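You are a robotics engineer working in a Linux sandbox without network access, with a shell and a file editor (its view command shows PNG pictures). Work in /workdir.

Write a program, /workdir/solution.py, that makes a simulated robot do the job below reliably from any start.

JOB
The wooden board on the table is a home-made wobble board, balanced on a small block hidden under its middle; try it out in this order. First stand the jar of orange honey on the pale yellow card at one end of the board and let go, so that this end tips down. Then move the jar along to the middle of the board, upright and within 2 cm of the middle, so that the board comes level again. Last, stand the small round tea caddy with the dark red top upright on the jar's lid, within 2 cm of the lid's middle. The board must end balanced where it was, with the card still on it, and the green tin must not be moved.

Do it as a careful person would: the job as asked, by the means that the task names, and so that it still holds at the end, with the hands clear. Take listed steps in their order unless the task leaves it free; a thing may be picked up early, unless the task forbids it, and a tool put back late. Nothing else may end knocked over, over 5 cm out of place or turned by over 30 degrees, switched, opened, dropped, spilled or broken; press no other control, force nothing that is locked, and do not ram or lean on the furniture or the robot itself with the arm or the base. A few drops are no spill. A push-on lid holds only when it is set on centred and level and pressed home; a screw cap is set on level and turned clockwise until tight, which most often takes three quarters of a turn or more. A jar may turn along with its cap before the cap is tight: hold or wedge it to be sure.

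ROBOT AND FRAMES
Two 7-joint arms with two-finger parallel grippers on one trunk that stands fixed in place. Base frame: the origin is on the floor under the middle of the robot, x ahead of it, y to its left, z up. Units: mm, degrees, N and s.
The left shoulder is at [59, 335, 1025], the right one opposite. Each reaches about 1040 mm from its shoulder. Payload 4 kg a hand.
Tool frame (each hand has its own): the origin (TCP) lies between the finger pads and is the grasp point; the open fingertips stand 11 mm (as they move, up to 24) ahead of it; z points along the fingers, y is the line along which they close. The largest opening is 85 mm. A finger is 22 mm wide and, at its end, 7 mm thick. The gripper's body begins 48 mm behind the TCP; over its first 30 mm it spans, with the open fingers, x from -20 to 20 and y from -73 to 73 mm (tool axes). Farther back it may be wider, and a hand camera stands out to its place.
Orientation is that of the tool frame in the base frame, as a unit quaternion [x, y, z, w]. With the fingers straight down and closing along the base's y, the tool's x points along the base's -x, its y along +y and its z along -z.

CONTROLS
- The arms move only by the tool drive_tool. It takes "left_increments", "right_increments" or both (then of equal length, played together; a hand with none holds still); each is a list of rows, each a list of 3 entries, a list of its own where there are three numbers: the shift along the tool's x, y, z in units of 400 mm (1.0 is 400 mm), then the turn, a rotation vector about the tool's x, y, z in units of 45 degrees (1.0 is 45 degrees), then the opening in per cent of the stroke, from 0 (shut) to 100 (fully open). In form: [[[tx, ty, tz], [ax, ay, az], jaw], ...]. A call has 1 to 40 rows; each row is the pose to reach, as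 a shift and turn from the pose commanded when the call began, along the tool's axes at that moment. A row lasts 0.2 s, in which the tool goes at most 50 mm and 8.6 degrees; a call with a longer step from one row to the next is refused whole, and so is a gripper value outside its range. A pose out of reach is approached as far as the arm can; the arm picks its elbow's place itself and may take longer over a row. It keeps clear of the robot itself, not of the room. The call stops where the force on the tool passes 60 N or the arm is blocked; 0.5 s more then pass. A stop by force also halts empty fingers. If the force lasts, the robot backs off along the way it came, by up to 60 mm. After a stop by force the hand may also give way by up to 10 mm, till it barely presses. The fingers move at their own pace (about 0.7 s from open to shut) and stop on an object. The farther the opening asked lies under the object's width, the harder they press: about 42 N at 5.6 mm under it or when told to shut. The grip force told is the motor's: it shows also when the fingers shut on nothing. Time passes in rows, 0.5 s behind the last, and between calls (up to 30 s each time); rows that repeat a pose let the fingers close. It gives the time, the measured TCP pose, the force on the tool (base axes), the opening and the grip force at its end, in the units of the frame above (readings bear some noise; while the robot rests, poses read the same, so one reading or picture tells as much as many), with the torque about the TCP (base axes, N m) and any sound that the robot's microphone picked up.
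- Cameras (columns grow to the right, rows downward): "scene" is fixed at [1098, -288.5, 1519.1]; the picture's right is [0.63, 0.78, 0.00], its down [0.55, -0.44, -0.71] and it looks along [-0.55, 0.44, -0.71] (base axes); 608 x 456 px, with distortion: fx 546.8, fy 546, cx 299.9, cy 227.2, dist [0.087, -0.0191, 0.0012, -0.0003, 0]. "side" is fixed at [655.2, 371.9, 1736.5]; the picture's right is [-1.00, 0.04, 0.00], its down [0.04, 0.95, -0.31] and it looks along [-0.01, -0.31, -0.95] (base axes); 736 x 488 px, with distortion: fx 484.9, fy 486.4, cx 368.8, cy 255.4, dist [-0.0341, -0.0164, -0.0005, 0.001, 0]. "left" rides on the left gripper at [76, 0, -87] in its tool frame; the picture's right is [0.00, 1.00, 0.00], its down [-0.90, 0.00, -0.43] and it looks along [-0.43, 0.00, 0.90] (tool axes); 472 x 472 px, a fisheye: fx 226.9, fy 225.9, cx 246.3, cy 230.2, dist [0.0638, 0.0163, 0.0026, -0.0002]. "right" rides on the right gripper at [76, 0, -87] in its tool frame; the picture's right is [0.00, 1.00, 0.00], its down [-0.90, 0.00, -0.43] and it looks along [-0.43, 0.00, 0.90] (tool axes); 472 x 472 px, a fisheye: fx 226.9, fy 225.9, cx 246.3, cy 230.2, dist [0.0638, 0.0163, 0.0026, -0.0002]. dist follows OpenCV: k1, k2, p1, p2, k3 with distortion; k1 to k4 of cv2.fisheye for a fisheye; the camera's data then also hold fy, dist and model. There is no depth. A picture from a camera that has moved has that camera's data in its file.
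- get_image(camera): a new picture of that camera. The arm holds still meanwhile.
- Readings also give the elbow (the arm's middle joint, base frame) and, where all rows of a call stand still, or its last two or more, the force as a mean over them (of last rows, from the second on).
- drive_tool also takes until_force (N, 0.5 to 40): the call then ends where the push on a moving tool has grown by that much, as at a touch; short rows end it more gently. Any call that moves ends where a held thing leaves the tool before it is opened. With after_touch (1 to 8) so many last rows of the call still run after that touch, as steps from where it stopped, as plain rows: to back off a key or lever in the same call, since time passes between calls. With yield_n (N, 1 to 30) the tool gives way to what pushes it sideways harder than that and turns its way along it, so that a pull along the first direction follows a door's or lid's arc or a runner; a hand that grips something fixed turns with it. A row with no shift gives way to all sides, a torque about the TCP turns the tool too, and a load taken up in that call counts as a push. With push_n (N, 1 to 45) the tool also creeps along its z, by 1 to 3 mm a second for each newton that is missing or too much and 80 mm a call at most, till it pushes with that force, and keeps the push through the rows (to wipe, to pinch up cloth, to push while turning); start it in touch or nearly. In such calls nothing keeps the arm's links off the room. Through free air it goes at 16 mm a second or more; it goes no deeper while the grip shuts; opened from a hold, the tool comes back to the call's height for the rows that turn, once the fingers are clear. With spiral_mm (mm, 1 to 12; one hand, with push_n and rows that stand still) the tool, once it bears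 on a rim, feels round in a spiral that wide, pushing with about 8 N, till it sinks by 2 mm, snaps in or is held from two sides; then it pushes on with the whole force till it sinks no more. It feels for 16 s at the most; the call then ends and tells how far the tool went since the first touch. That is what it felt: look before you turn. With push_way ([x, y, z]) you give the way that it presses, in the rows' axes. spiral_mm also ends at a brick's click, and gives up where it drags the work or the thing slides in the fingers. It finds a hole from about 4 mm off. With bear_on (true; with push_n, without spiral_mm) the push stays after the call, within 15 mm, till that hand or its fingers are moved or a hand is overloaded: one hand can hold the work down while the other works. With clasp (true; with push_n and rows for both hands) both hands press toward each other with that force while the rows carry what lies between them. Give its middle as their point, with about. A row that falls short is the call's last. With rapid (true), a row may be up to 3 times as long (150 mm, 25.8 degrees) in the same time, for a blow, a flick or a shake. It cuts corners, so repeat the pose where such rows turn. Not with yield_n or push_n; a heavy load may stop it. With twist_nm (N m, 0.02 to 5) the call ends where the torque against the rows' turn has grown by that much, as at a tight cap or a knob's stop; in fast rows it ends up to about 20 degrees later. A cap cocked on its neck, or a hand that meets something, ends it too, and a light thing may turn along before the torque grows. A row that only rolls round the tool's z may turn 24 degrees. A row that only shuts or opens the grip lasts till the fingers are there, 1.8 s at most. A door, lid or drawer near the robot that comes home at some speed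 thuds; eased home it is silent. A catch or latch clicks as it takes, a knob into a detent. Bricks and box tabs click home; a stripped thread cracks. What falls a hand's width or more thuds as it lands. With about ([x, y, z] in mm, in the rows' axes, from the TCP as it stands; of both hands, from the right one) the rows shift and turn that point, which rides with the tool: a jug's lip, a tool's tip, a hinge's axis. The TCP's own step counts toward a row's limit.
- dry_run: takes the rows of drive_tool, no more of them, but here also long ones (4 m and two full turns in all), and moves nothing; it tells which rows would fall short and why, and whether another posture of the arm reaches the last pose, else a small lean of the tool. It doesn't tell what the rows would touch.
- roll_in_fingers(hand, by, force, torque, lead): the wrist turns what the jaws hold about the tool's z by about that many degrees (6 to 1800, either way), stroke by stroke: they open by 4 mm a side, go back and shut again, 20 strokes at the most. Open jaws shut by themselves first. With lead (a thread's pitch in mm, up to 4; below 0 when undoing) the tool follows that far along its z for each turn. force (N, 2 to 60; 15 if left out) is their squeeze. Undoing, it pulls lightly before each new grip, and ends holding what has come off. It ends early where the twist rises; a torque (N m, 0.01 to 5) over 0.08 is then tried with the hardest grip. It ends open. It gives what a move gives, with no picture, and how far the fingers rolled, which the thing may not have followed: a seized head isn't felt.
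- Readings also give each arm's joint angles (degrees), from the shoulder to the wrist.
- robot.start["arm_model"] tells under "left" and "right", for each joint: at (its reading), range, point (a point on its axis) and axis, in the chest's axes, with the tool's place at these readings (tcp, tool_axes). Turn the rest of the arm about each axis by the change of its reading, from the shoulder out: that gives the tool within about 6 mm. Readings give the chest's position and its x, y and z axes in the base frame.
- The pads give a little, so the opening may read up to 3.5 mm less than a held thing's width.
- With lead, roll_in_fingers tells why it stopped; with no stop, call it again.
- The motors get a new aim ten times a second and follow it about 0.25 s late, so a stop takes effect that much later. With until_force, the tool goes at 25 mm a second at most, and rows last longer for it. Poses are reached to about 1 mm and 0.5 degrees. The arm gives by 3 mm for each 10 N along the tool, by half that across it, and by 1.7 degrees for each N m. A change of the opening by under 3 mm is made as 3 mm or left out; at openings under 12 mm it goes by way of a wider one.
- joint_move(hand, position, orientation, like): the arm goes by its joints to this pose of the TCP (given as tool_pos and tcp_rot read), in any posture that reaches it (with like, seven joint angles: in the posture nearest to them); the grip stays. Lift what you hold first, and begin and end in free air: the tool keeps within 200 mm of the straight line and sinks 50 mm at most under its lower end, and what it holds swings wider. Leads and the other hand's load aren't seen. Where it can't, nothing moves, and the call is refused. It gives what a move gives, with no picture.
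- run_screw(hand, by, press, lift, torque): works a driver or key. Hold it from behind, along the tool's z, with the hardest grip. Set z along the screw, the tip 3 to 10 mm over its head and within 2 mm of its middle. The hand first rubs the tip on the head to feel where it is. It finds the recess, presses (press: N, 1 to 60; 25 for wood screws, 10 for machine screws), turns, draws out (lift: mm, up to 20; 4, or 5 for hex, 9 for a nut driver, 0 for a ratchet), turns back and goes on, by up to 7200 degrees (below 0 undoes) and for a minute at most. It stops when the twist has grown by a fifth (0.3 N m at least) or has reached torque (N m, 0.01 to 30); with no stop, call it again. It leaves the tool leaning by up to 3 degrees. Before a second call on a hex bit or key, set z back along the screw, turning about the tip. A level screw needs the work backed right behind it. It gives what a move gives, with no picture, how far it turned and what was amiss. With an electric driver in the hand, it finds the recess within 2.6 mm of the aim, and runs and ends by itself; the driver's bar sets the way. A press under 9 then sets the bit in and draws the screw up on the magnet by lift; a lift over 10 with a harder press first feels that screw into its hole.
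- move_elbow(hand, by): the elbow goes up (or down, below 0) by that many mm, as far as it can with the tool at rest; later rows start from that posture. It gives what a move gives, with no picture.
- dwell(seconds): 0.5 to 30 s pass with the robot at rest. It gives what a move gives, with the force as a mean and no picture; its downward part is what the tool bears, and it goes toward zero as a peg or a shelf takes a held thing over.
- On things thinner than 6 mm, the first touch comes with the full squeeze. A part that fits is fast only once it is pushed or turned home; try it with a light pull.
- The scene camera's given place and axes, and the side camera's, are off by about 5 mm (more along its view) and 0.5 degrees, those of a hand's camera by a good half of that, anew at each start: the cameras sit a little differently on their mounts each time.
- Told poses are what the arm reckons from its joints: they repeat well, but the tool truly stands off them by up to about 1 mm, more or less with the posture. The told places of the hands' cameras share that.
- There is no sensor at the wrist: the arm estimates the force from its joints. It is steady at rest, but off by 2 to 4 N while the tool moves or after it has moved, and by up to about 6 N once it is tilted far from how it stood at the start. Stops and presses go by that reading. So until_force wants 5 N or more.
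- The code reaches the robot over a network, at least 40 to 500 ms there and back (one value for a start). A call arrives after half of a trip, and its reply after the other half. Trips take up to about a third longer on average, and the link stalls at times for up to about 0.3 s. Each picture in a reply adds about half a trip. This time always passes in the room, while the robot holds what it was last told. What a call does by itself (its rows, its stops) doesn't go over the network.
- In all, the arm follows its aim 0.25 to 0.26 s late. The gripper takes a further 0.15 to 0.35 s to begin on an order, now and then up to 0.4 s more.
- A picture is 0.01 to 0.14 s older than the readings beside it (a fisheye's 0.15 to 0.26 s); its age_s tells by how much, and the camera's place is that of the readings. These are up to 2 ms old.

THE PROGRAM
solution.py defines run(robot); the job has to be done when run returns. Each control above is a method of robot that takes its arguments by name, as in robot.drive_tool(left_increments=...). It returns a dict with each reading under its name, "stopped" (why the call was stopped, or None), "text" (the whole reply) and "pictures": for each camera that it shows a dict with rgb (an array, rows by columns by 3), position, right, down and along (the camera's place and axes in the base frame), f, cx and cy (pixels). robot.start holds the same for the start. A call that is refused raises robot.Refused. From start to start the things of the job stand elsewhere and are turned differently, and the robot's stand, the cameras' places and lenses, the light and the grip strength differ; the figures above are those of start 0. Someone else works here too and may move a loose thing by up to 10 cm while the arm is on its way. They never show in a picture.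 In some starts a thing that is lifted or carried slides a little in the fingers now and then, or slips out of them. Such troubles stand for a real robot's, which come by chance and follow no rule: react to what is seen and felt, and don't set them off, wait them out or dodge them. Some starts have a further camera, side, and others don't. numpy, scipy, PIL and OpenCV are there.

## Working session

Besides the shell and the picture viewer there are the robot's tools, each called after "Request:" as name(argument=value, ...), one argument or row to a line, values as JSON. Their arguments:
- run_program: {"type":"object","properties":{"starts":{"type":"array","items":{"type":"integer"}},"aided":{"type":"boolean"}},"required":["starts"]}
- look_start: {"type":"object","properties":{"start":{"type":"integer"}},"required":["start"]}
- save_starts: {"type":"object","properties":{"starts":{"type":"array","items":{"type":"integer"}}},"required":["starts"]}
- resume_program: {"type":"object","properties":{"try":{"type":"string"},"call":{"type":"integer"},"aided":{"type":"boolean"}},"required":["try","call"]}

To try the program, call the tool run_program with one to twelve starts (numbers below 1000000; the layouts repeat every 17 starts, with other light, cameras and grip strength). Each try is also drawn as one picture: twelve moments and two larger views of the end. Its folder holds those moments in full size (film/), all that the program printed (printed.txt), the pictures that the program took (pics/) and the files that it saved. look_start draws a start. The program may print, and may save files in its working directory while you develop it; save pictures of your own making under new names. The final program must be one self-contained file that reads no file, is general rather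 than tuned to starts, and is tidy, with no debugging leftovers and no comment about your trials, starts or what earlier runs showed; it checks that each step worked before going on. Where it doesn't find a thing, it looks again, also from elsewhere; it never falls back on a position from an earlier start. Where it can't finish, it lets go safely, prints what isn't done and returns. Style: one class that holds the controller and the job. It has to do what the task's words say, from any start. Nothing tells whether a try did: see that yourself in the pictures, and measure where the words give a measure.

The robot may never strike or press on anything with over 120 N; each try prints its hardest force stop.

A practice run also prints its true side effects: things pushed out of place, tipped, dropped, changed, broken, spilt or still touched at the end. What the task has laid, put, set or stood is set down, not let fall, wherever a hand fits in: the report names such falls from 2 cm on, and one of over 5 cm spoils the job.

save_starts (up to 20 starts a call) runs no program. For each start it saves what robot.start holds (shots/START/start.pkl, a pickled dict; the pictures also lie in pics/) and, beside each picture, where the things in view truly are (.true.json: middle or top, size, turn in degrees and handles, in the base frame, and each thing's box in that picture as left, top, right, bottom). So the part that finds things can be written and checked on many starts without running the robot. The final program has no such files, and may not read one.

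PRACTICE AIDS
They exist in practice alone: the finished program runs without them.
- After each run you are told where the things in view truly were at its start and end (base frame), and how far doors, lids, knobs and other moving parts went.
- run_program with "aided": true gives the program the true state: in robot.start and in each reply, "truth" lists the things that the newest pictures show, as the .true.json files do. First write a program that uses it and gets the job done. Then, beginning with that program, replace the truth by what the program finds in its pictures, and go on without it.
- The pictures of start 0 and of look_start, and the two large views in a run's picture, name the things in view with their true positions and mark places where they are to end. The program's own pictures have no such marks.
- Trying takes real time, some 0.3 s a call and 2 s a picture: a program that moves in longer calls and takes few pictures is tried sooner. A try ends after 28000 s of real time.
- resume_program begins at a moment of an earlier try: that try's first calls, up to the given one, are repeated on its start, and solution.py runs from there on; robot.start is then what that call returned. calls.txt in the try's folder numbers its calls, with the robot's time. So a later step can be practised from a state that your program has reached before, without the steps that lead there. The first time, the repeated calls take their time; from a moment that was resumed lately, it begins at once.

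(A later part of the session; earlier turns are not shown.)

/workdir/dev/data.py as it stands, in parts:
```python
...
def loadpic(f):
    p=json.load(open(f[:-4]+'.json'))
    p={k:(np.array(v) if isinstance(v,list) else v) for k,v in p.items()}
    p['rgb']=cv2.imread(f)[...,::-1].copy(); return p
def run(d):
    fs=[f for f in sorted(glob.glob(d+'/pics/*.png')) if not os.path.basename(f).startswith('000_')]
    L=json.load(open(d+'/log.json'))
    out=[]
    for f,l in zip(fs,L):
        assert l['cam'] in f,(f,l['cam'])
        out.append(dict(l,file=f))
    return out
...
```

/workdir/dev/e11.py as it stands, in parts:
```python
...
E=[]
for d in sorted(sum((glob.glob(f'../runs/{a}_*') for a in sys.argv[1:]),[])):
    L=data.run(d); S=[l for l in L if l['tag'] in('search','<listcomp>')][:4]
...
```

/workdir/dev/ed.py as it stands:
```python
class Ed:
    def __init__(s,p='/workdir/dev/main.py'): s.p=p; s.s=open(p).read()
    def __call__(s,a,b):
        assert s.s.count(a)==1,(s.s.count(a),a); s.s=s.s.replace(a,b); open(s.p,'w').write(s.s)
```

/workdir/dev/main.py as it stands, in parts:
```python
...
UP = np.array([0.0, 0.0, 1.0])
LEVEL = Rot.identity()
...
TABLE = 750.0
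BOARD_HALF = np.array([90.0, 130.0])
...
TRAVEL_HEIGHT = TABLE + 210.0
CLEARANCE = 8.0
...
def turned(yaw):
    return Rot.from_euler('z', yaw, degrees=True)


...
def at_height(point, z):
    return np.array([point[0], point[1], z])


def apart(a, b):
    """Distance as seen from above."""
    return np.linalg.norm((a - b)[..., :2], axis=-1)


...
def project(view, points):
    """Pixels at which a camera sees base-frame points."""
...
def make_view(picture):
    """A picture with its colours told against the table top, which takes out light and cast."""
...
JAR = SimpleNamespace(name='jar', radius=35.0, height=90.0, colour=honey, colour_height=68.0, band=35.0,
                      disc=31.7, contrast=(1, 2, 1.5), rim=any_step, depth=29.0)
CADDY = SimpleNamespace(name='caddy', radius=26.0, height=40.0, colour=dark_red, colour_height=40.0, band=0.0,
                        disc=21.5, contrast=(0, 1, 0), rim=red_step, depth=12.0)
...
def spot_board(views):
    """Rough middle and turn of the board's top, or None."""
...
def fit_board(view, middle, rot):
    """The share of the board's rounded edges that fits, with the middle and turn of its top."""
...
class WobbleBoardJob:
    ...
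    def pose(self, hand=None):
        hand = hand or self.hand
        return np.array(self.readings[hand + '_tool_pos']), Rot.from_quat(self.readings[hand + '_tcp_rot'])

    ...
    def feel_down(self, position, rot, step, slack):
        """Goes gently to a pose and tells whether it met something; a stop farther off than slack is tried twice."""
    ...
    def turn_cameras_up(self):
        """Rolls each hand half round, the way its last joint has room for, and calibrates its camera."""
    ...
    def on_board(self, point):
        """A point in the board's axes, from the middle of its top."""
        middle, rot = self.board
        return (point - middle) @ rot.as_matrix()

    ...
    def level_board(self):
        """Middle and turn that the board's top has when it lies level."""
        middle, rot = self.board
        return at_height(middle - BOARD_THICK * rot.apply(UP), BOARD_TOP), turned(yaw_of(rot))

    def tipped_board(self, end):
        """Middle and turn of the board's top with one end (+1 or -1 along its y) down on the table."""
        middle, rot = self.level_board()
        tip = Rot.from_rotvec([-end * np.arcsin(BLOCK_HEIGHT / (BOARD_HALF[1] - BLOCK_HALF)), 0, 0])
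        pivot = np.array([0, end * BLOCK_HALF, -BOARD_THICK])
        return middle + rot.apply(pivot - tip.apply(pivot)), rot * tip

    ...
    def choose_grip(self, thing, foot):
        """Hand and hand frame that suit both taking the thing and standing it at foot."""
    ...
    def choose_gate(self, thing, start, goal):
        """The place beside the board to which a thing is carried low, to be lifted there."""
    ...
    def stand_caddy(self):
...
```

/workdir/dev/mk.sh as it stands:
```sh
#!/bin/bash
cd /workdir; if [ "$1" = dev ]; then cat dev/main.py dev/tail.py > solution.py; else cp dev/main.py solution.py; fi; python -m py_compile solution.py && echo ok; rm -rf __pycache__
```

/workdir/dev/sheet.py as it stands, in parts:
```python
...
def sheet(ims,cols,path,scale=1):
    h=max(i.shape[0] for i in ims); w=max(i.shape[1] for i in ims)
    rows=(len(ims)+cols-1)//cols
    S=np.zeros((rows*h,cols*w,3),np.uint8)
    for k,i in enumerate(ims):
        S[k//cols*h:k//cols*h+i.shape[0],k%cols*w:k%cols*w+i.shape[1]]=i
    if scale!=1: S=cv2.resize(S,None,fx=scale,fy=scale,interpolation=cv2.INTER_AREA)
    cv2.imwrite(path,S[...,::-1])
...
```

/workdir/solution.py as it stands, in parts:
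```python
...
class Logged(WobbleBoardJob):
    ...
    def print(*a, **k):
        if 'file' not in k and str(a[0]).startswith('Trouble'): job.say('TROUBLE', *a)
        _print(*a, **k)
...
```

View /workdir/dev/v1.png

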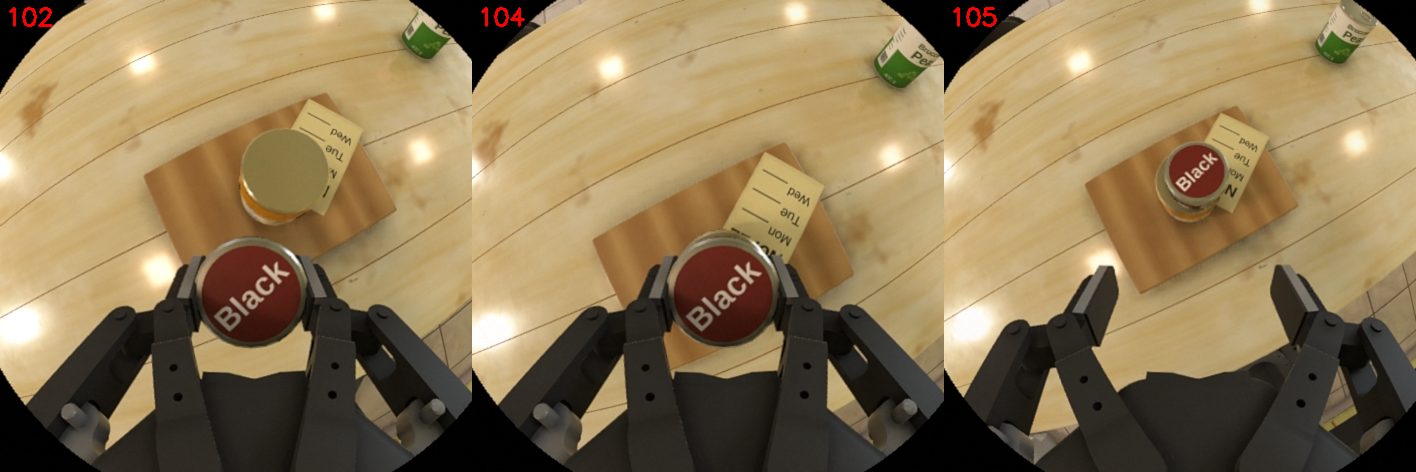

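```bash
cd /workdir/dev; cat > reach.py <<'EOF'

def run(robot):
    J = WobbleBoardJob(robot); J.turn_cameras_up()
    lay = [((739,-212),(538,451),50),((667,-383),(565,151),-50),((652,-262),(672,335),-50),((747,-219),(764,497),0),((867,-350),(603,534),50),((700,-153),(779,402),50),((586,-272),(533,47),0),((800,-233),(887,294),100),((566,-157),(752,224),-50),((611,-307),(582,-55),-50),((761,-364),(834,291),0)]
    bad = n = 0; f = open('out.txt', 'w')
    for jar, caddy, by in lay:
        J.board = np.array([780., by, 778]), LEVEL
        for thing, p in ((JAR, jar), (CADDY, caddy)):
            for a in range(0, 360, 45):
                top = np.array([*p, TABLE + thing.height]) + turned(a).apply([100, 0, 0])
                if np.all(np.abs(J.on_board(top)[:2]) < BOARD_HALF + thing.radius + 5): continue
                J.tops = {thing.name: top}
                goal = J.board[0] + ([0, -60, 0] if thing is JAR else [0, 0, 90])
                if thing is CADDY: J.tops['jar'] = goal
                hand, frame = J.choose_grip(thing, goal); J.hand = hand
                J.hold = SimpleNamespace(frame=frame)
                gate = J.choose_gate(thing, at_height(top, TABLE), goal); up = (thing.height - thing.depth) * UP
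                way = [at_height(top, TRAVEL_HEIGHT), top - thing.depth * UP, gate + up, at_height(gate, goal[2] + 16) + up, goal + up, at_height(goal, TRAVEL_HEIGHT)]
                here, axes = J.pose(); turn = (axes.inv() * frame).as_rotvec(degrees=True)
                rows = [[(axes.inv().apply(w - here) / 400).tolist(), (turn / 45).tolist(), 100] for w in way]
                r = robot.dry_run(**{hand + '_increments': rows}); n += 1
                print(thing.name, top[:2].round(), by, hand, frame.as_euler('xyz', degrees=True)[1:].round(), r['text'][:300].replace('\n', ' '), file=f, flush=True)
    print(n)
EOF
cat main.py reach.py > ../solution.py
```

```text
(no output)
```

Request:
run_program(
  starts=[0],
  aided=true,
)

```text
start 0: the program ran to its end; ended at 27 s after 170 calls; force stops 0; side effects: none; picture: runs/014_start0/film.png
truly, at the start (base frame, mm): sealed jar of orchard honey middle [700.0, -153.0, 795.0], turned -130.0 degrees; time card 11 middle [783.0, 0.0, 778.0], turned 137.0 degrees; bread board middle [780.0, 50.0, 771.0], turned 180.0 degrees; caddy of black tea middle [779.0, 402.0, 770.0], turned 130.0 degrees
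truly, at the end (base frame, mm): sealed jar of orchard honey middle [700.0, -153.0, 795.0], turned -130.0 degrees; time card 11 middle [783.0, 0.0, 778.0], turned 137.0 degrees; bread board middle [780.0, 50.0, 771.0], turned 180.0 degrees; caddy of black tea middle [779.0, 402.0, 770.0], turned 130.0 degrees; tin of peas middle [950.0, -312.0, 805.0], turned 180.0 degrees
164
```

```bash
cd /workdir; head -2 runs/014_start0/out.txt; sed 's/.*\] //' runs/014_start0/out.txt | cut -c1-60 | sed 's/[0-9.]\+/N/g' | sort | uniq -c; grep -i "short" runs/014_start0/out.txt | grep -vi "no row" | cut -c1-260 | head -20
```

```text
jar [ 839. -212.] 50 right [-30.  17.] every row is in reach
jar [ 810. -141.] 50 right [-30.  19.] every row is in reach
    164 every row is in reach
```

```bash
cd /workdir/dev; python - <<'EOF'
from ed import Ed
rep=Ed()
rep('''        if not self.feel_down(position, rot, 2.0, 12.0):
''','''        if not self.feel_down(position, rot, 2.0, 12.0) and foot[2] > TABLE + CLEARANCE:
''')
EOF
awk 'length>120{print FILENAME": "FNR": "length}' main.py; python -m pyflakes main.py 2>&1 | head; wc -l main.py; sed -n '/# ---- handling/,$p' main.py | sed -n '48,260p'
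```

```text
main.py: 317: 123
python3.13: No module named pyflakes
835 main.py
    def check_hold(self):
        """Measures where the thing sits in the fingers; gives how far it has slid down in all."""
        hold = self.hold
        if self.readings[self.hand + '_grip_force'] < 10:
            self.set_jaw(self.jaw[self.hand])
        if not self.is_gripping():
            raise RuntimeError(f'the {hold.thing.name} is not in the fingers')
        for _ in range(2):
            view = self.look()
            position, rot = view['tool']
            expected = position + rot.apply(hold.top)
            top = self.find_top(view, hold.thing, expected, 25, expected[2] - np.arange(-3, 45, 3), hold.lean)
            if top is not None:
                hold.top = rot.inv().apply(top - position)
                self.tops[hold.thing.name] = top
                return hold.thing.depth - (top - position)[2]
        raise RuntimeError(f'the {hold.thing.name} is not seen upright in the fingers')

    def tool_for(self, foot, lean):
        """The tool's pose that has the held thing stand at foot."""
        rot = lean * self.hold.frame
        return foot + self.hold.thing.height * lean.apply(UP) - rot.apply(self.hold.top), rot

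    def held_foot(self):
        position, rot = self.pose()
        return position + rot.apply(self.hold.top) - self.hold.thing.height * self.hold.lean.apply(UP)

    def carry_to(self, foot, step=40.0, may_slide=np.inf):
        """Carries the thing upright to foot, making up for a slide in the fingers."""
        for _ in range(3):
            self.move(*self.tool_for(foot, LEVEL), step)
            self.hold.lean = LEVEL
            slid = self.check_hold()
            if slid > may_slide:
                raise RuntimeError(f'the {self.hold.thing.name} has slid in the fingers')
            if self.held_foot()[2] > foot[2] - 3.5:
                return
            step = 4.0
        raise RuntimeError(f'the {self.hold.thing.name} keeps sliding in the fingers')

    def bring_beside_board(self, thing, goal, height):
        """Takes a thing, carries it low to the board's edge and lifts it to a height; gives its foot."""
        start = self.pick(thing, goal)
        gate = self.choose_gate(thing, start, goal)
        if start[2] > TABLE + CLEARANCE:
            self.carry_to(at_height(start, max(start[2], BOARD_TOP) + CLEARANCE), 3.0)
        else:
            self.parking = gate
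            self.carry_to(start + CLEARANCE * UP, 4.0, may_slide=12)
        if gate is not start:
            self.hold.refuge = None
            self.carry_to(gate + CLEARANCE * UP, may_slide=12)
            self.hold.refuge = gate, LEVEL
        if self.held_foot()[2] < height - 4:
            self.carry_to(at_height(gate, height), may_slide=12)
        return at_height(gate, height)

    def set_down(self, foot, lean):
        """Lowers the thing till it stands, opens the fingers and draws them off along its axis."""
        thing, axis = self.hold.thing, lean.apply(UP)
        position, rot = self.tool_for(foot - 9 * UP, lean)
        self.hold.lean = lean
        if not self.feel_down(position, rot, 2.0, 12.0) and foot[2] > TABLE + CLEARANCE:
            raise RuntimeError(f'nothing is felt under the {thing.name}')
        self.tops[thing.name] = foot + thing.height * axis
        self.set_jaw(STROKE)
        self.hold = None
        position, rot = self.pose()
        self.move(position + (thing.depth + 30) * axis, rot, 20.0)

    def let_go(self):
        """After a mishap: stands what is still held in a safe place, or takes the empty fingers away."""
        if self.hold is not None and self.is_gripping():
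            here = self.held_foot()
            foot, lean = self.hold.refuge or (at_height(here, TABLE), LEVEL)
            self.hold.refuge = None
            if apart(here, foot) > 5:
                height = max(here[2] + 3, BOARD_TOP + CLEARANCE)
                for via in (here, foot):
                    self.drive_to(*self.tool_for(at_height(via, height), self.hold.lean), 15.0)
            if self.is_gripping():
                self.set_down(foot, lean)
        if self.hold is not None:
            self.hold = None
            position, rot = self.pose()
            self.drive_to(position + 50 * UP, rot, 15.0)
            self.set_jaw(STROKE)

    # ---- the job

    def stand_jar(self, spot, board):
        """Stands the jar on a spot of the board (board axes), which then lies as given."""
        middle, rot = self.level_board()
        goal = middle + rot.apply(spot)
        start = self.bring_beside_board(JAR, goal, BOARD_TOP + CLEARANCE)
        for foot in line(start, goal + CLEARANCE * UP, 20.0):
            self.carry_to(foot, 10.0, may_slide=np.inf if self.is_over_board(foot) else 25)
        self.set_down(board[0] + board[1].apply(spot), lean_of(board[1]))

    def stand_caddy(self):
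        lid = self.tops[JAR.name]
        self.bring_beside_board(CADDY, lid, lid[2] + 2 * CLEARANCE)
        seen = self.find_top(self.look(), JAR, lid, 110, [lid[2], lid[2] - CLEARANCE, TABLE + JAR.height])
        if seen is not None and apart(seen, lid) > 12:
            raise RuntimeError('the jar has been moved')
        self.carry_to(lid + 2 * CLEARANCE * UP)
        self.set_down(lid, LEVEL)

    def take_caddy_off(self):
        """Lifts the caddy over the jar and stands it on the table beside the board."""
        height = BOARD_TOP + JAR.height + 2 * CLEARANCE
        start = self.pick(CADDY, self.parking)
        self.carry_to(at_height(start, height), 10.0)
        self.carry_to(at_height(self.parking, height))
        self.hold.refuge = self.parking, LEVEL
        self.carry_to(self.parking + CLEARANCE * UP)
        self.set_down(self.parking, LEVEL)

    def inspect(self):
        """Measures the board; gives the card and the tops of jar and caddy, or None for what is not on it."""
        view = self.view_board()
        middle, rot = self.board
        caddy = self.find_standing(view, CADDY, middle, 200)
        covered = caddy is not None and caddy[2] > BOARD_TOP + JAR.height
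        lid = self.tops.get(JAR.name) if covered else self.find_standing(view, JAR, middle, 200)
        standing = [(thing, top) for thing, top in ((JAR, lid), (CADDY, caddy)) if top is not None]
        card = find_card(view, middle, rot, standing)
        return card, *(top if top is not None and self.is_over_board(top) else None for top in (lid, caddy))

    def next_step(self):
        """Inspects the board; gives in words what is not done, if anything, and the action for it, if any."""
        card, lid, caddy = self.inspect()
        self.card = card or self.card
        self.board_home = self.board_home or self.level_board()
        jar = np.full(2, np.inf) if lid is None else self.on_board(lid)[:2]
        slope = np.degrees(self.board[1].inv().apply(UP)[:2])
        level = np.linalg.norm(slope) < 3.5
        centred = np.linalg.norm(jar - self.balance[:2]) < 11
        if caddy is not None and self.parking is not None:
            if not (level and centred):
                return 'the board is not balanced under the caddy', self.take_caddy_off
            if apart(caddy, lid) > 13:
                return 'the caddy is not in the middle of the lid', self.stand_caddy
            if apart(self.level_board()[0], self.board_home[0]) > 20:
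                return 'the board is not where it was', None
            return None if card else 'the card is not to be seen on the board', None
        if not self.tipped:
            if self.card is None:
                self.searches += 1
                raise RuntimeError('the card is not to be seen on the board')
            spot = self.card_spot()
            end = np.sign(spot[1])
            on_card = np.linalg.norm(jar - spot[:2]) < 15
            self.tipped = on_card and -end * slope[1] > 4
            if not self.tipped:
                self.lever = min(self.lever + 10 * on_card, 80)
                return ('the jar has not tipped the board from the card',
                        lambda: self.stand_jar(self.card_spot(), self.tipped_board(end)))
        if centred and level:
            return 'the caddy is not on the jar', self.stand_caddy
        if centred:
            self.balance[:2] = 8 * slope / np.linalg.norm(slope)
        return ('the jar does not balance the board in its middle',
                lambda: self.stand_jar(self.balance, self.level_board()))

    def work(self):
        """Does step after step, each again if it went wrong; gives what is left undone, or None."""
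        undone = 'nothing has been moved'
        for attempts_left in range(ATTEMPTS, -1, -1):
            try:
                self.let_go()
                undone, action = self.next_step()
                if action is None or not attempts_left:
                    break
                action()
            except (RuntimeError, self.robot.Refused) as trouble:
                print(f'Trouble: {trouble}.')
        return undone

    def run(self):
        try:
            self.turn_cameras_up()
            undone = self.work()
            self.go_to_lookout()
        except (RuntimeError, self.robot.Refused) as trouble:
            undone = trouble
        print(f'Not done: {undone}.' if undone else 'Done.')


def run(robot):
    WobbleBoardJob(robot).run()
```

```bash
cd /workdir/dev; python - <<'EOF'
from ed import Ed
rep=Ed()
rep('''    """The share of the rim that fits and the middle of a thing's top; a rim with the side under it in view is left out."""''',
'''    """The share of the rim that fits and the middle of a thing's top; rim seen against its own side is left out."""''')
rep('''        centred = np.linalg.norm(jar - self.balance[:2]) < 11
''','''        off_middle = np.linalg.norm(jar - self.balance[:2])
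''')
rep("            if not (level and centred):\n","            if not level or off_middle > 16:\n")
rep('''            return None if card else 'the card is not to be seen on the board', None
''','''            if card is None:
                return 'the card is not to be seen on the board', None
            return None, None
''')
rep('''        if centred and level:
            return 'the caddy is not on the jar', self.stand_caddy
        if centred:
''','''        if off_middle < 11:
            if level:
                return 'the caddy is not on the jar', self.stand_caddy
''')
rep('''    def stand_caddy(self):
''','''    def stand_caddy(self):
        """Stands the caddy on the middle of the lid, having made sure that the jar is still in its place."""
''')
EOF
awk 'length>120{print FILENAME": "FNR": "length}' main.py; ./mk.sh; cat > fin.py <<'EOF'
import sys,re,glob,numpy as np
print(sys.argv[1:])
EOF
ls ../runs/012_start58
```

```text
ok
calls.txt
film
film.png
log.json
out.txt
pics
printed.txt
solution.py
```

Request:
run_program(
  starts=[204,205,206,207,208,209,210,211,212,213,214,215],
)

```text
start 204: the program ran to its end; ended at 159 s after 124 calls; force stops 0; side effects: none; picture: runs/015_start204/film.png
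truly, at the start (base frame, mm): sealed jar of orchard honey middle [700.0, -153.0, 795.0], turned -130.0 degrees; time card 11 middle [783.0, 0.0, 778.0], turned 137.0 degrees; bread board middle [780.0, 50.0, 771.0], turned 180.0 degrees; caddy of black tea middle [779.0, 402.0, 770.0], turned 130.0 degrees
truly, at the end (base frame, mm): sealed jar of orchard honey middle [777.0, 53.0, 824.0], turned -122.0 degrees; time card 11 middle [783.0, -5.0, 778.0], turned 140.0 degrees; bread board middle [779.0, 51.0, 771.0], turned -180.0 degrees; caddy of black tea middle [776.0, 54.0, 889.0], turned 128.0 degrees; tin of peas middle [950.0, -312.0, 805.0], turned 180.0 degrees
Trouble: the jar has slid in the fingers.
Done.

start 205: the program ran to its end; ended at 109 s after 98 calls; force stops 0; side effects: none; picture: runs/015_start205/film.png
truly, at the start (base frame, mm): sealed jar of orchard honey middle [586.0, -272.0, 795.0], turned -130.0 degrees; time card 11 middle [772.0, -25.0, 778.0], turned 132.0 degrees; bread board middle [780.0, 0.0, 771.0], turned 180.0 degrees; caddy of black tea middle [533.0, 47.0, 770.0], turned 79.0 degrees
truly, at the end (base frame, mm): sealed jar of orchard honey middle [779.0, 3.0, 824.0], turned -128.0 degrees; time card 11 middle [772.0, -25.0, 778.0], turned 132.0 degrees; bread board middle [781.0, 0.0, 771.0], turned 180.0 degrees; caddy of black tea middle [779.0, 7.0, 889.0], turned 79.0 degrees; tin of peas middle [950.0, -361.0, 805.0], turned 180.0 degrees
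Done.

start 206: the program ran to its end; ended at 128 s after 104 calls; force stops 0; side effects: none; picture: runs/015_start206/film.png
truly, at the start (base frame, mm): sealed jar of orchard honey middle [695.0, -262.0, 795.0], turned 45.0 degrees; time card 11 middle [798.0, -69.0, 778.0], turned 33.0 degrees; bread board middle [780.0, 0.0, 771.0], turned 180.0 degrees; caddy of black tea middle [777.0, 284.0, 770.0], turned -68.0 degrees
truly, at the end (base frame, mm): sealed jar of orchard honey middle [778.0, 4.0, 823.0], turned 53.0 degrees; time card 11 middle [798.0, -68.0, 778.0], turned 33.0 degrees; bread board middle [780.0, 0.0, 771.0], turned -180.0 degrees; caddy of black tea middle [776.0, 7.0, 888.0], turned -63.0 degrees; tin of peas middle [950.0, -401.0, 805.0], turned 180.0 degrees
Done.

start 207: the program ran to its end; ended at 119 s after 96 calls; force stops 0; side effects: none; picture: runs/015_start207/film.png
truly, at the start (base frame, mm): sealed jar of orchard honey middle [800.0, -233.0, 795.0], turned -14.0 degrees; time card 11 middle [763.0, 64.0, 778.0], turned 65.0 degrees; bread board middle [780.0, 100.0, 771.0], turned 180.0 degrees; caddy of black tea middle [887.0, 294.0, 770.0], turned -135.0 degrees
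truly, at the end (base frame, mm): sealed jar of orchard honey middle [780.0, 103.0, 824.0], turned -14.0 degrees; time card 11 middle [764.0, 64.0, 778.0], turned 65.0 degrees; bread board middle [781.0, 100.0, 771.0], turned 180.0 degrees; caddy of black tea middle [784.0, 104.0, 889.0], turned -136.0 degrees
Done.

start 208: the program ran to its end; ended at 113 s after 91 calls; force stops 0; side effects: none; picture: runs/015_start208/film.png
truly, at the start (base frame, mm): sealed jar of orchard honey middle [566.0, -157.0, 795.0], turned 75.0 degrees; time card 11 middle [761.0, -70.0, 778.0], turned 107.0 degrees; bread board middle [780.0, -50.0, 771.0], turned 180.0 degrees; caddy of black tea middle [752.0, 224.0, 770.0], turned 44.0 degrees
truly, at the end (base frame, mm): sealed jar of orchard honey middle [778.0, -46.0, 824.0], turned 74.0 degrees; time card 11 middle [761.0, -70.0, 778.0], turned 107.0 degrees; bread board middle [780.0, -50.0, 771.0], turned -180.0 degrees; caddy of black tea middle [777.0, -41.0, 889.0], turned 44.0 degrees; tin of peas middle [920.0, -350.0, 805.0], turned 180.0 degrees
Done.

start 209: the program ran to its end; ended at 141 s after 105 calls; force stops 0; side effects: none; picture: runs/015_start209/film.png
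truly, at the start (base frame, mm): sealed jar of orchard honey middle [723.0, -288.0, 795.0], turned 177.0 degrees; time card 11 middle [751.0, -104.0, 778.0], turned -173.0 degrees; bread board middle [780.0, -50.0, 771.0], turned 180.0 degrees; caddy of black tea middle [625.0, 157.0, 770.0], turned 50.0 degrees
truly, at the end (base frame, mm): sealed jar of orchard honey middle [782.0, -50.0, 824.0], turned 168.0 degrees; time card 11 middle [751.0, -102.0, 778.0], turned -174.0 degrees; bread board middle [781.0, -49.0, 771.0], turned 179.0 degrees; caddy of black tea middle [784.0, -49.0, 889.0], turned 51.0 degrees; tin of peas middle [950.0, -428.0, 805.0], turned 180.0 degrees
Done.

start 210: the program ran to its end; ended at 149 s after 120 calls; force stops 0; side effects: none; picture: runs/015_start210/film.png
truly, at the start (base frame, mm): sealed jar of orchard honey middle [673.0, -171.0, 795.0], turned 39.0 degrees; time card 11 middle [780.0, -30.0, 778.0], turned -90.0 degrees; bread board middle [780.0, 50.0, 771.0], turned 180.0 degrees; caddy of black tea middle [720.0, 337.0, 770.0], turned 0.0 degrees
truly, at the end (base frame, mm): sealed jar of orchard honey middle [779.0, 56.0, 823.0], turned 27.0 degrees; time card 11 middle [778.0, -24.0, 778.0], turned -90.0 degrees; bread board middle [779.0, 51.0, 771.0], turned 180.0 degrees; caddy of black tea middle [780.0, 56.0, 888.0], turned 0.0 degrees; tin of peas middle [950.0, -361.0, 805.0], turned 180.0 degrees
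Trouble: the jar has slid in the fingers.
Done.

start 211: the program ran to its end; ended at 120 s after 93 calls; force stops 0; side effects: none; picture: runs/015_start211/film.png
truly, at the start (base frame, mm): sealed jar of orchard honey middle [611.0, -307.0, 795.0], turned -82.0 degrees; time card 11 middle [771.0, -95.0, 778.0], turned -173.0 degrees; bread board middle [780.0, -50.0, 771.0], turned 180.0 degrees; caddy of black tea middle [582.0, -55.0, 770.0], turned -147.0 degrees
truly, at the end (base frame, mm): sealed jar of orchard honey middle [778.0, -48.0, 824.0], turned -85.0 degrees; time card 11 middle [771.0, -95.0, 778.0], turned -173.0 degrees; bread board middle [780.0, -50.0, 771.0], turned 180.0 degrees; caddy of black tea middle [777.0, -48.0, 889.0], turned -146.0 degrees; tin of peas middle [883.0, -350.0, 805.0], turned 180.0 degrees
Done.

start 212: the program ran to its end; ended at 140 s after 98 calls; force stops 0; side effects: none; picture: runs/015_start212/film.png
truly, at the start (base frame, mm): sealed jar of orchard honey middle [761.0, -364.0, 795.0], turned -54.0 degrees; time card 11 middle [748.0, -71.0, 778.0], turned 32.0 degrees; bread board middle [780.0, 0.0, 771.0], turned 180.0 degrees; caddy of black tea middle [834.0, 291.0, 770.0], turned -14.0 degrees
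truly, at the end (base frame, mm): sealed jar of orchard honey middle [780.0, 1.0, 823.0], turned -55.0 degrees; time card 11 middle [748.0, -70.0, 778.0], turned 31.0 degrees; bread board middle [780.0, 0.0, 771.0], turned 180.0 degrees; caddy of black tea middle [780.0, 3.0, 888.0], turned -15.0 degrees; tin of peas middle [950.0, -336.0, 805.0], turned 180.0 degrees
Done.

start 213: the program ran to its end; ended at 165 s after 112 calls; force stops 0; side effects: none; picture: runs/015_start213/film.png
truly, at the start (base frame, mm): sealed jar of orchard honey middle [637.0, -353.0, 795.0], turned 146.0 degrees; time card 11 middle [754.0, -88.0, 778.0], turned -159.0 degrees; bread board middle [780.0, -50.0, 771.0], turned 180.0 degrees; caddy of black tea middle [686.0, 357.0, 770.0], turned -161.0 degrees
truly, at the end (base frame, mm): sealed jar of orchard honey middle [784.0, -50.0, 824.0], turned 145.0 degrees; time card 11 middle [755.0, -88.0, 778.0], turned -159.0 degrees; bread board middle [781.0, -50.0, 771.0], turned 180.0 degrees; caddy of black tea middle [789.0, -50.0, 888.0], turned -158.0 degrees
Done.

start 214: the program ran to its end; ended at 151 s after 100 calls; force stops 0; side effects: none; picture: runs/015_start214/film.png
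truly, at the start (base frame, mm): sealed jar of orchard honey middle [647.0, -266.0, 795.0], turned 46.0 degrees; time card 11 middle [796.0, -82.0, 778.0], turned -99.0 degrees; bread board middle [780.0, 0.0, 771.0], turned 180.0 degrees; caddy of black tea middle [544.0, 85.0, 770.0], turned 29.0 degrees
truly, at the end (base frame, mm): sealed jar of orchard honey middle [778.0, 2.0, 823.0], turned 47.0 degrees; time card 11 middle [796.0, -82.0, 778.0], turned -99.0 degrees; bread board middle [780.0, 0.0, 771.0], turned 180.0 degrees; caddy of black tea middle [778.0, 2.0, 888.0], turned 25.0 degrees; tin of peas middle [950.0, -392.0, 805.0], turned 180.0 degrees
Done.

start 215: the program ran to its end; ended at 104 s after 95 calls; force stops 0; side effects: none; picture: runs/015_start215/film.png
truly, at the start (base frame, mm): sealed jar of orchard honey middle [673.0, -282.0, 795.0], turned -13.0 degrees; time card 11 middle [765.0, -89.0, 778.0], turned 55.0 degrees; bread board middle [780.0, -50.0, 771.0], turned 180.0 degrees; caddy of black tea middle [621.0, -50.0, 770.0], turned 172.0 degrees
truly, at the end (base frame, mm): sealed jar of orchard honey middle [778.0, -49.0, 824.0], turned -13.0 degrees; time card 11 middle [766.0, -88.0, 778.0], turned 55.0 degrees; bread board middle [781.0, -49.0, 771.0], turned -180.0 degrees; caddy of black tea middle [777.0, -49.0, 889.0], turned 171.0 degrees
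Done.
```

View /workdir/runs/015_start210/film.png

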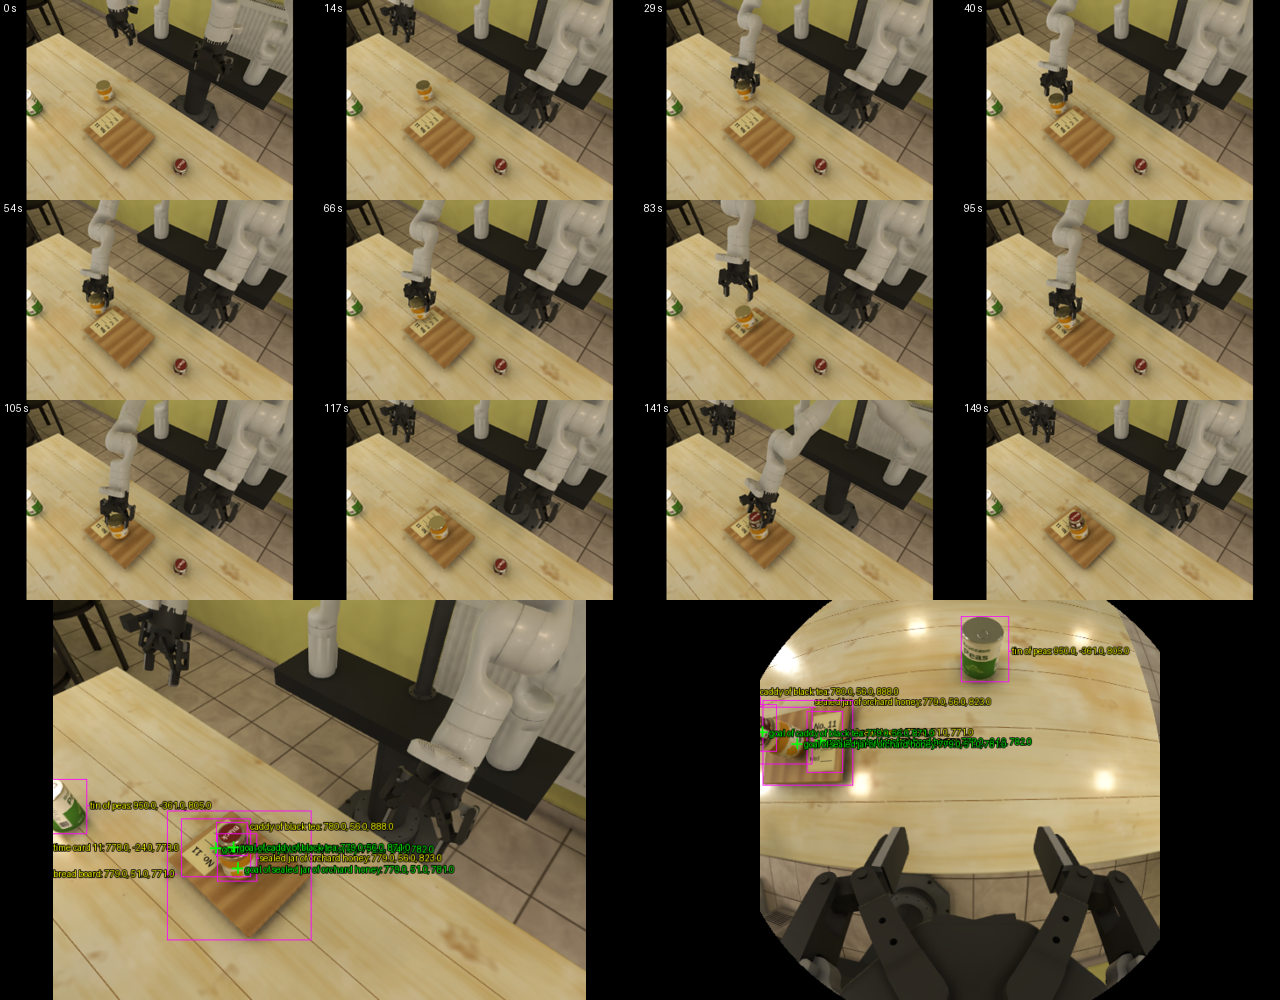

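```bash
cd /workdir; head -30 runs/015_start210/calls.txt | cut -c1-140; ls runs/015_start210/pics | head -12; ls runs/015_start210/film; cat dev/sheet.py
```

```text
1 3.3 s drive_tool
2 6.6 s drive_tool
3 6.8 s get_image
4 10.3 s drive_tool
5 13.6 s drive_tool
6 13.8 s get_image
7 14.2 s get_image
8 14.5 s get_image
9 14.8 s get_image
10 15.1 s get_image
11 18.3 s drive_tool
12 18.5 s get_image
13 21.3 s drive_tool
14 23.0 s drive_tool
15 23.2 s get_image
16 24.8 s drive_tool
17 25.0 s get_image
18 29.2 s drive_tool
19 29.4 s get_image
20 31.1 s drive_tool
21 31.3 s get_image
22 32.6 s drive_tool
23 32.8 s get_image
24 34.5 s drive_tool
25 34.7 s get_image
26 36.0 s drive_tool
27 36.2 s get_image
28 38.0 s drive_tool
29 40.0 s drive_tool
30 41.3 s drive_tool
000_left.json
000_left.png
000_right.json
000_right.png
000_scene.json
000_scene.png
000_side.json
000_side.png
004_left.json
004_left.png
008_right.json
008_right.png
00_0s.png
01_14s.png
02_29s.png
03_40s.png
04_54s.png
05_66s.png
06_83s.png
07_95s.png
08_105s.png
09_117s.png
10_141s.png
11_149s.png
import pickle,cv2,numpy as np,sys
def sheet(ims,cols,path,scale=1):
    h=max(i.shape[0] for i in ims); w=max(i.shape[1] for i in ims)
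    rows=(len(ims)+cols-1)//cols
    S=np.zeros((rows*h,cols*w,3),np.uint8)
    for k,i in enumerate(ims):
        S[k//cols*h:k//cols*h+i.shape[0],k%cols*w:k%cols*w+i.shape[1]]=i
    if scale!=1: S=cv2.resize(S,None,fx=scale,fy=scale,interpolation=cv2.INTER_AREA)
    cv2.imwrite(path,S[...,::-1])
if __name__=='__main__':
    for cam in('scene','side','right','left'):
        ims=[]
        for s in range(17):
            d=pickle.load(open(f'shots/{s}/start.pkl','rb'))
            im=d['pictures'][cam]['rgb'].copy()
            cv2.putText(im,str(s),(10,30),0,1,(255,0,0),2)
            ims.append(im)
        sheet(ims[:9],3,f'dev/{cam}_a.png');sheet(ims[9:],3,f'dev/{cam}_b.png')
```

```bash
cd /workdir/dev; cat > step1.py <<'EOF'
import sys,glob,os,cv2,numpy as np
import data
from main import *
from sheet import sheet
ims=[]
for d in sorted(sum((glob.glob(f'../runs/{a}_*') for a in sys.argv[1:]),[])):
    fs=[f for f in sorted(glob.glob(d+'/pics/*.png')) if not os.path.basename(f).startswith('000_')]
    P=[data.loadpic(f) for f in fs]; J=WobbleBoardJob.__new__(WobbleBoardJob); J.tops={}
    J.board=spot_board([make_view(p) for p in P[2:5]]); o=[]; shown=False
    for p in P[5:]:
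        if p['model']!='fisheye' or not 1078<p['position'][2]<1088 or abs(p['along'][2])<.99 or apart(p['position'],J.board[0])>130: continue
        v=make_view(p); q,m,r=max((fit_board(v,*g) for g in (J.level_board(),J.tipped_board(1),J.tipped_board(-1))),key=lambda f:f[0])
        if q<.5: continue
        J.board=m,r; tilt=np.degrees(np.arccos(r.apply(UP)[2])); o.append('%.0f'%tilt)
        if tilt>4 and not shown:
            shown=True; c=project(v,m).astype(int); im=p['rgb'][max(0,c[1]-130):c[1]+130,max(0,c[0]-150):c[0]+150].copy()
            cv2.putText(im,d.split('start')[1]+' %.0fdeg'%tilt,(5,22),0,.7,(255,0,0),2); ims.append(im)
    print(d.split('start')[1],'/'.join(o),end=' | ')
sheet(ims,6 if len(ims)>12 else 4,'v1.png')
EOF
python step1.py 015
```

```text
204 1/0/6/1/0 | 205 1/6/1/1 | 206 0/7/0/0 | 207 0/6/0/0 | 208 0/6/0/0 | 209 0/7/0/0 | 210 0/1/7/1/0 | 211 1/6/1/1 | 212 1/7/1/1 | 213 0/7/0/0 | 214 1/6/1/1 | 215 1/6/1/1 | 
```

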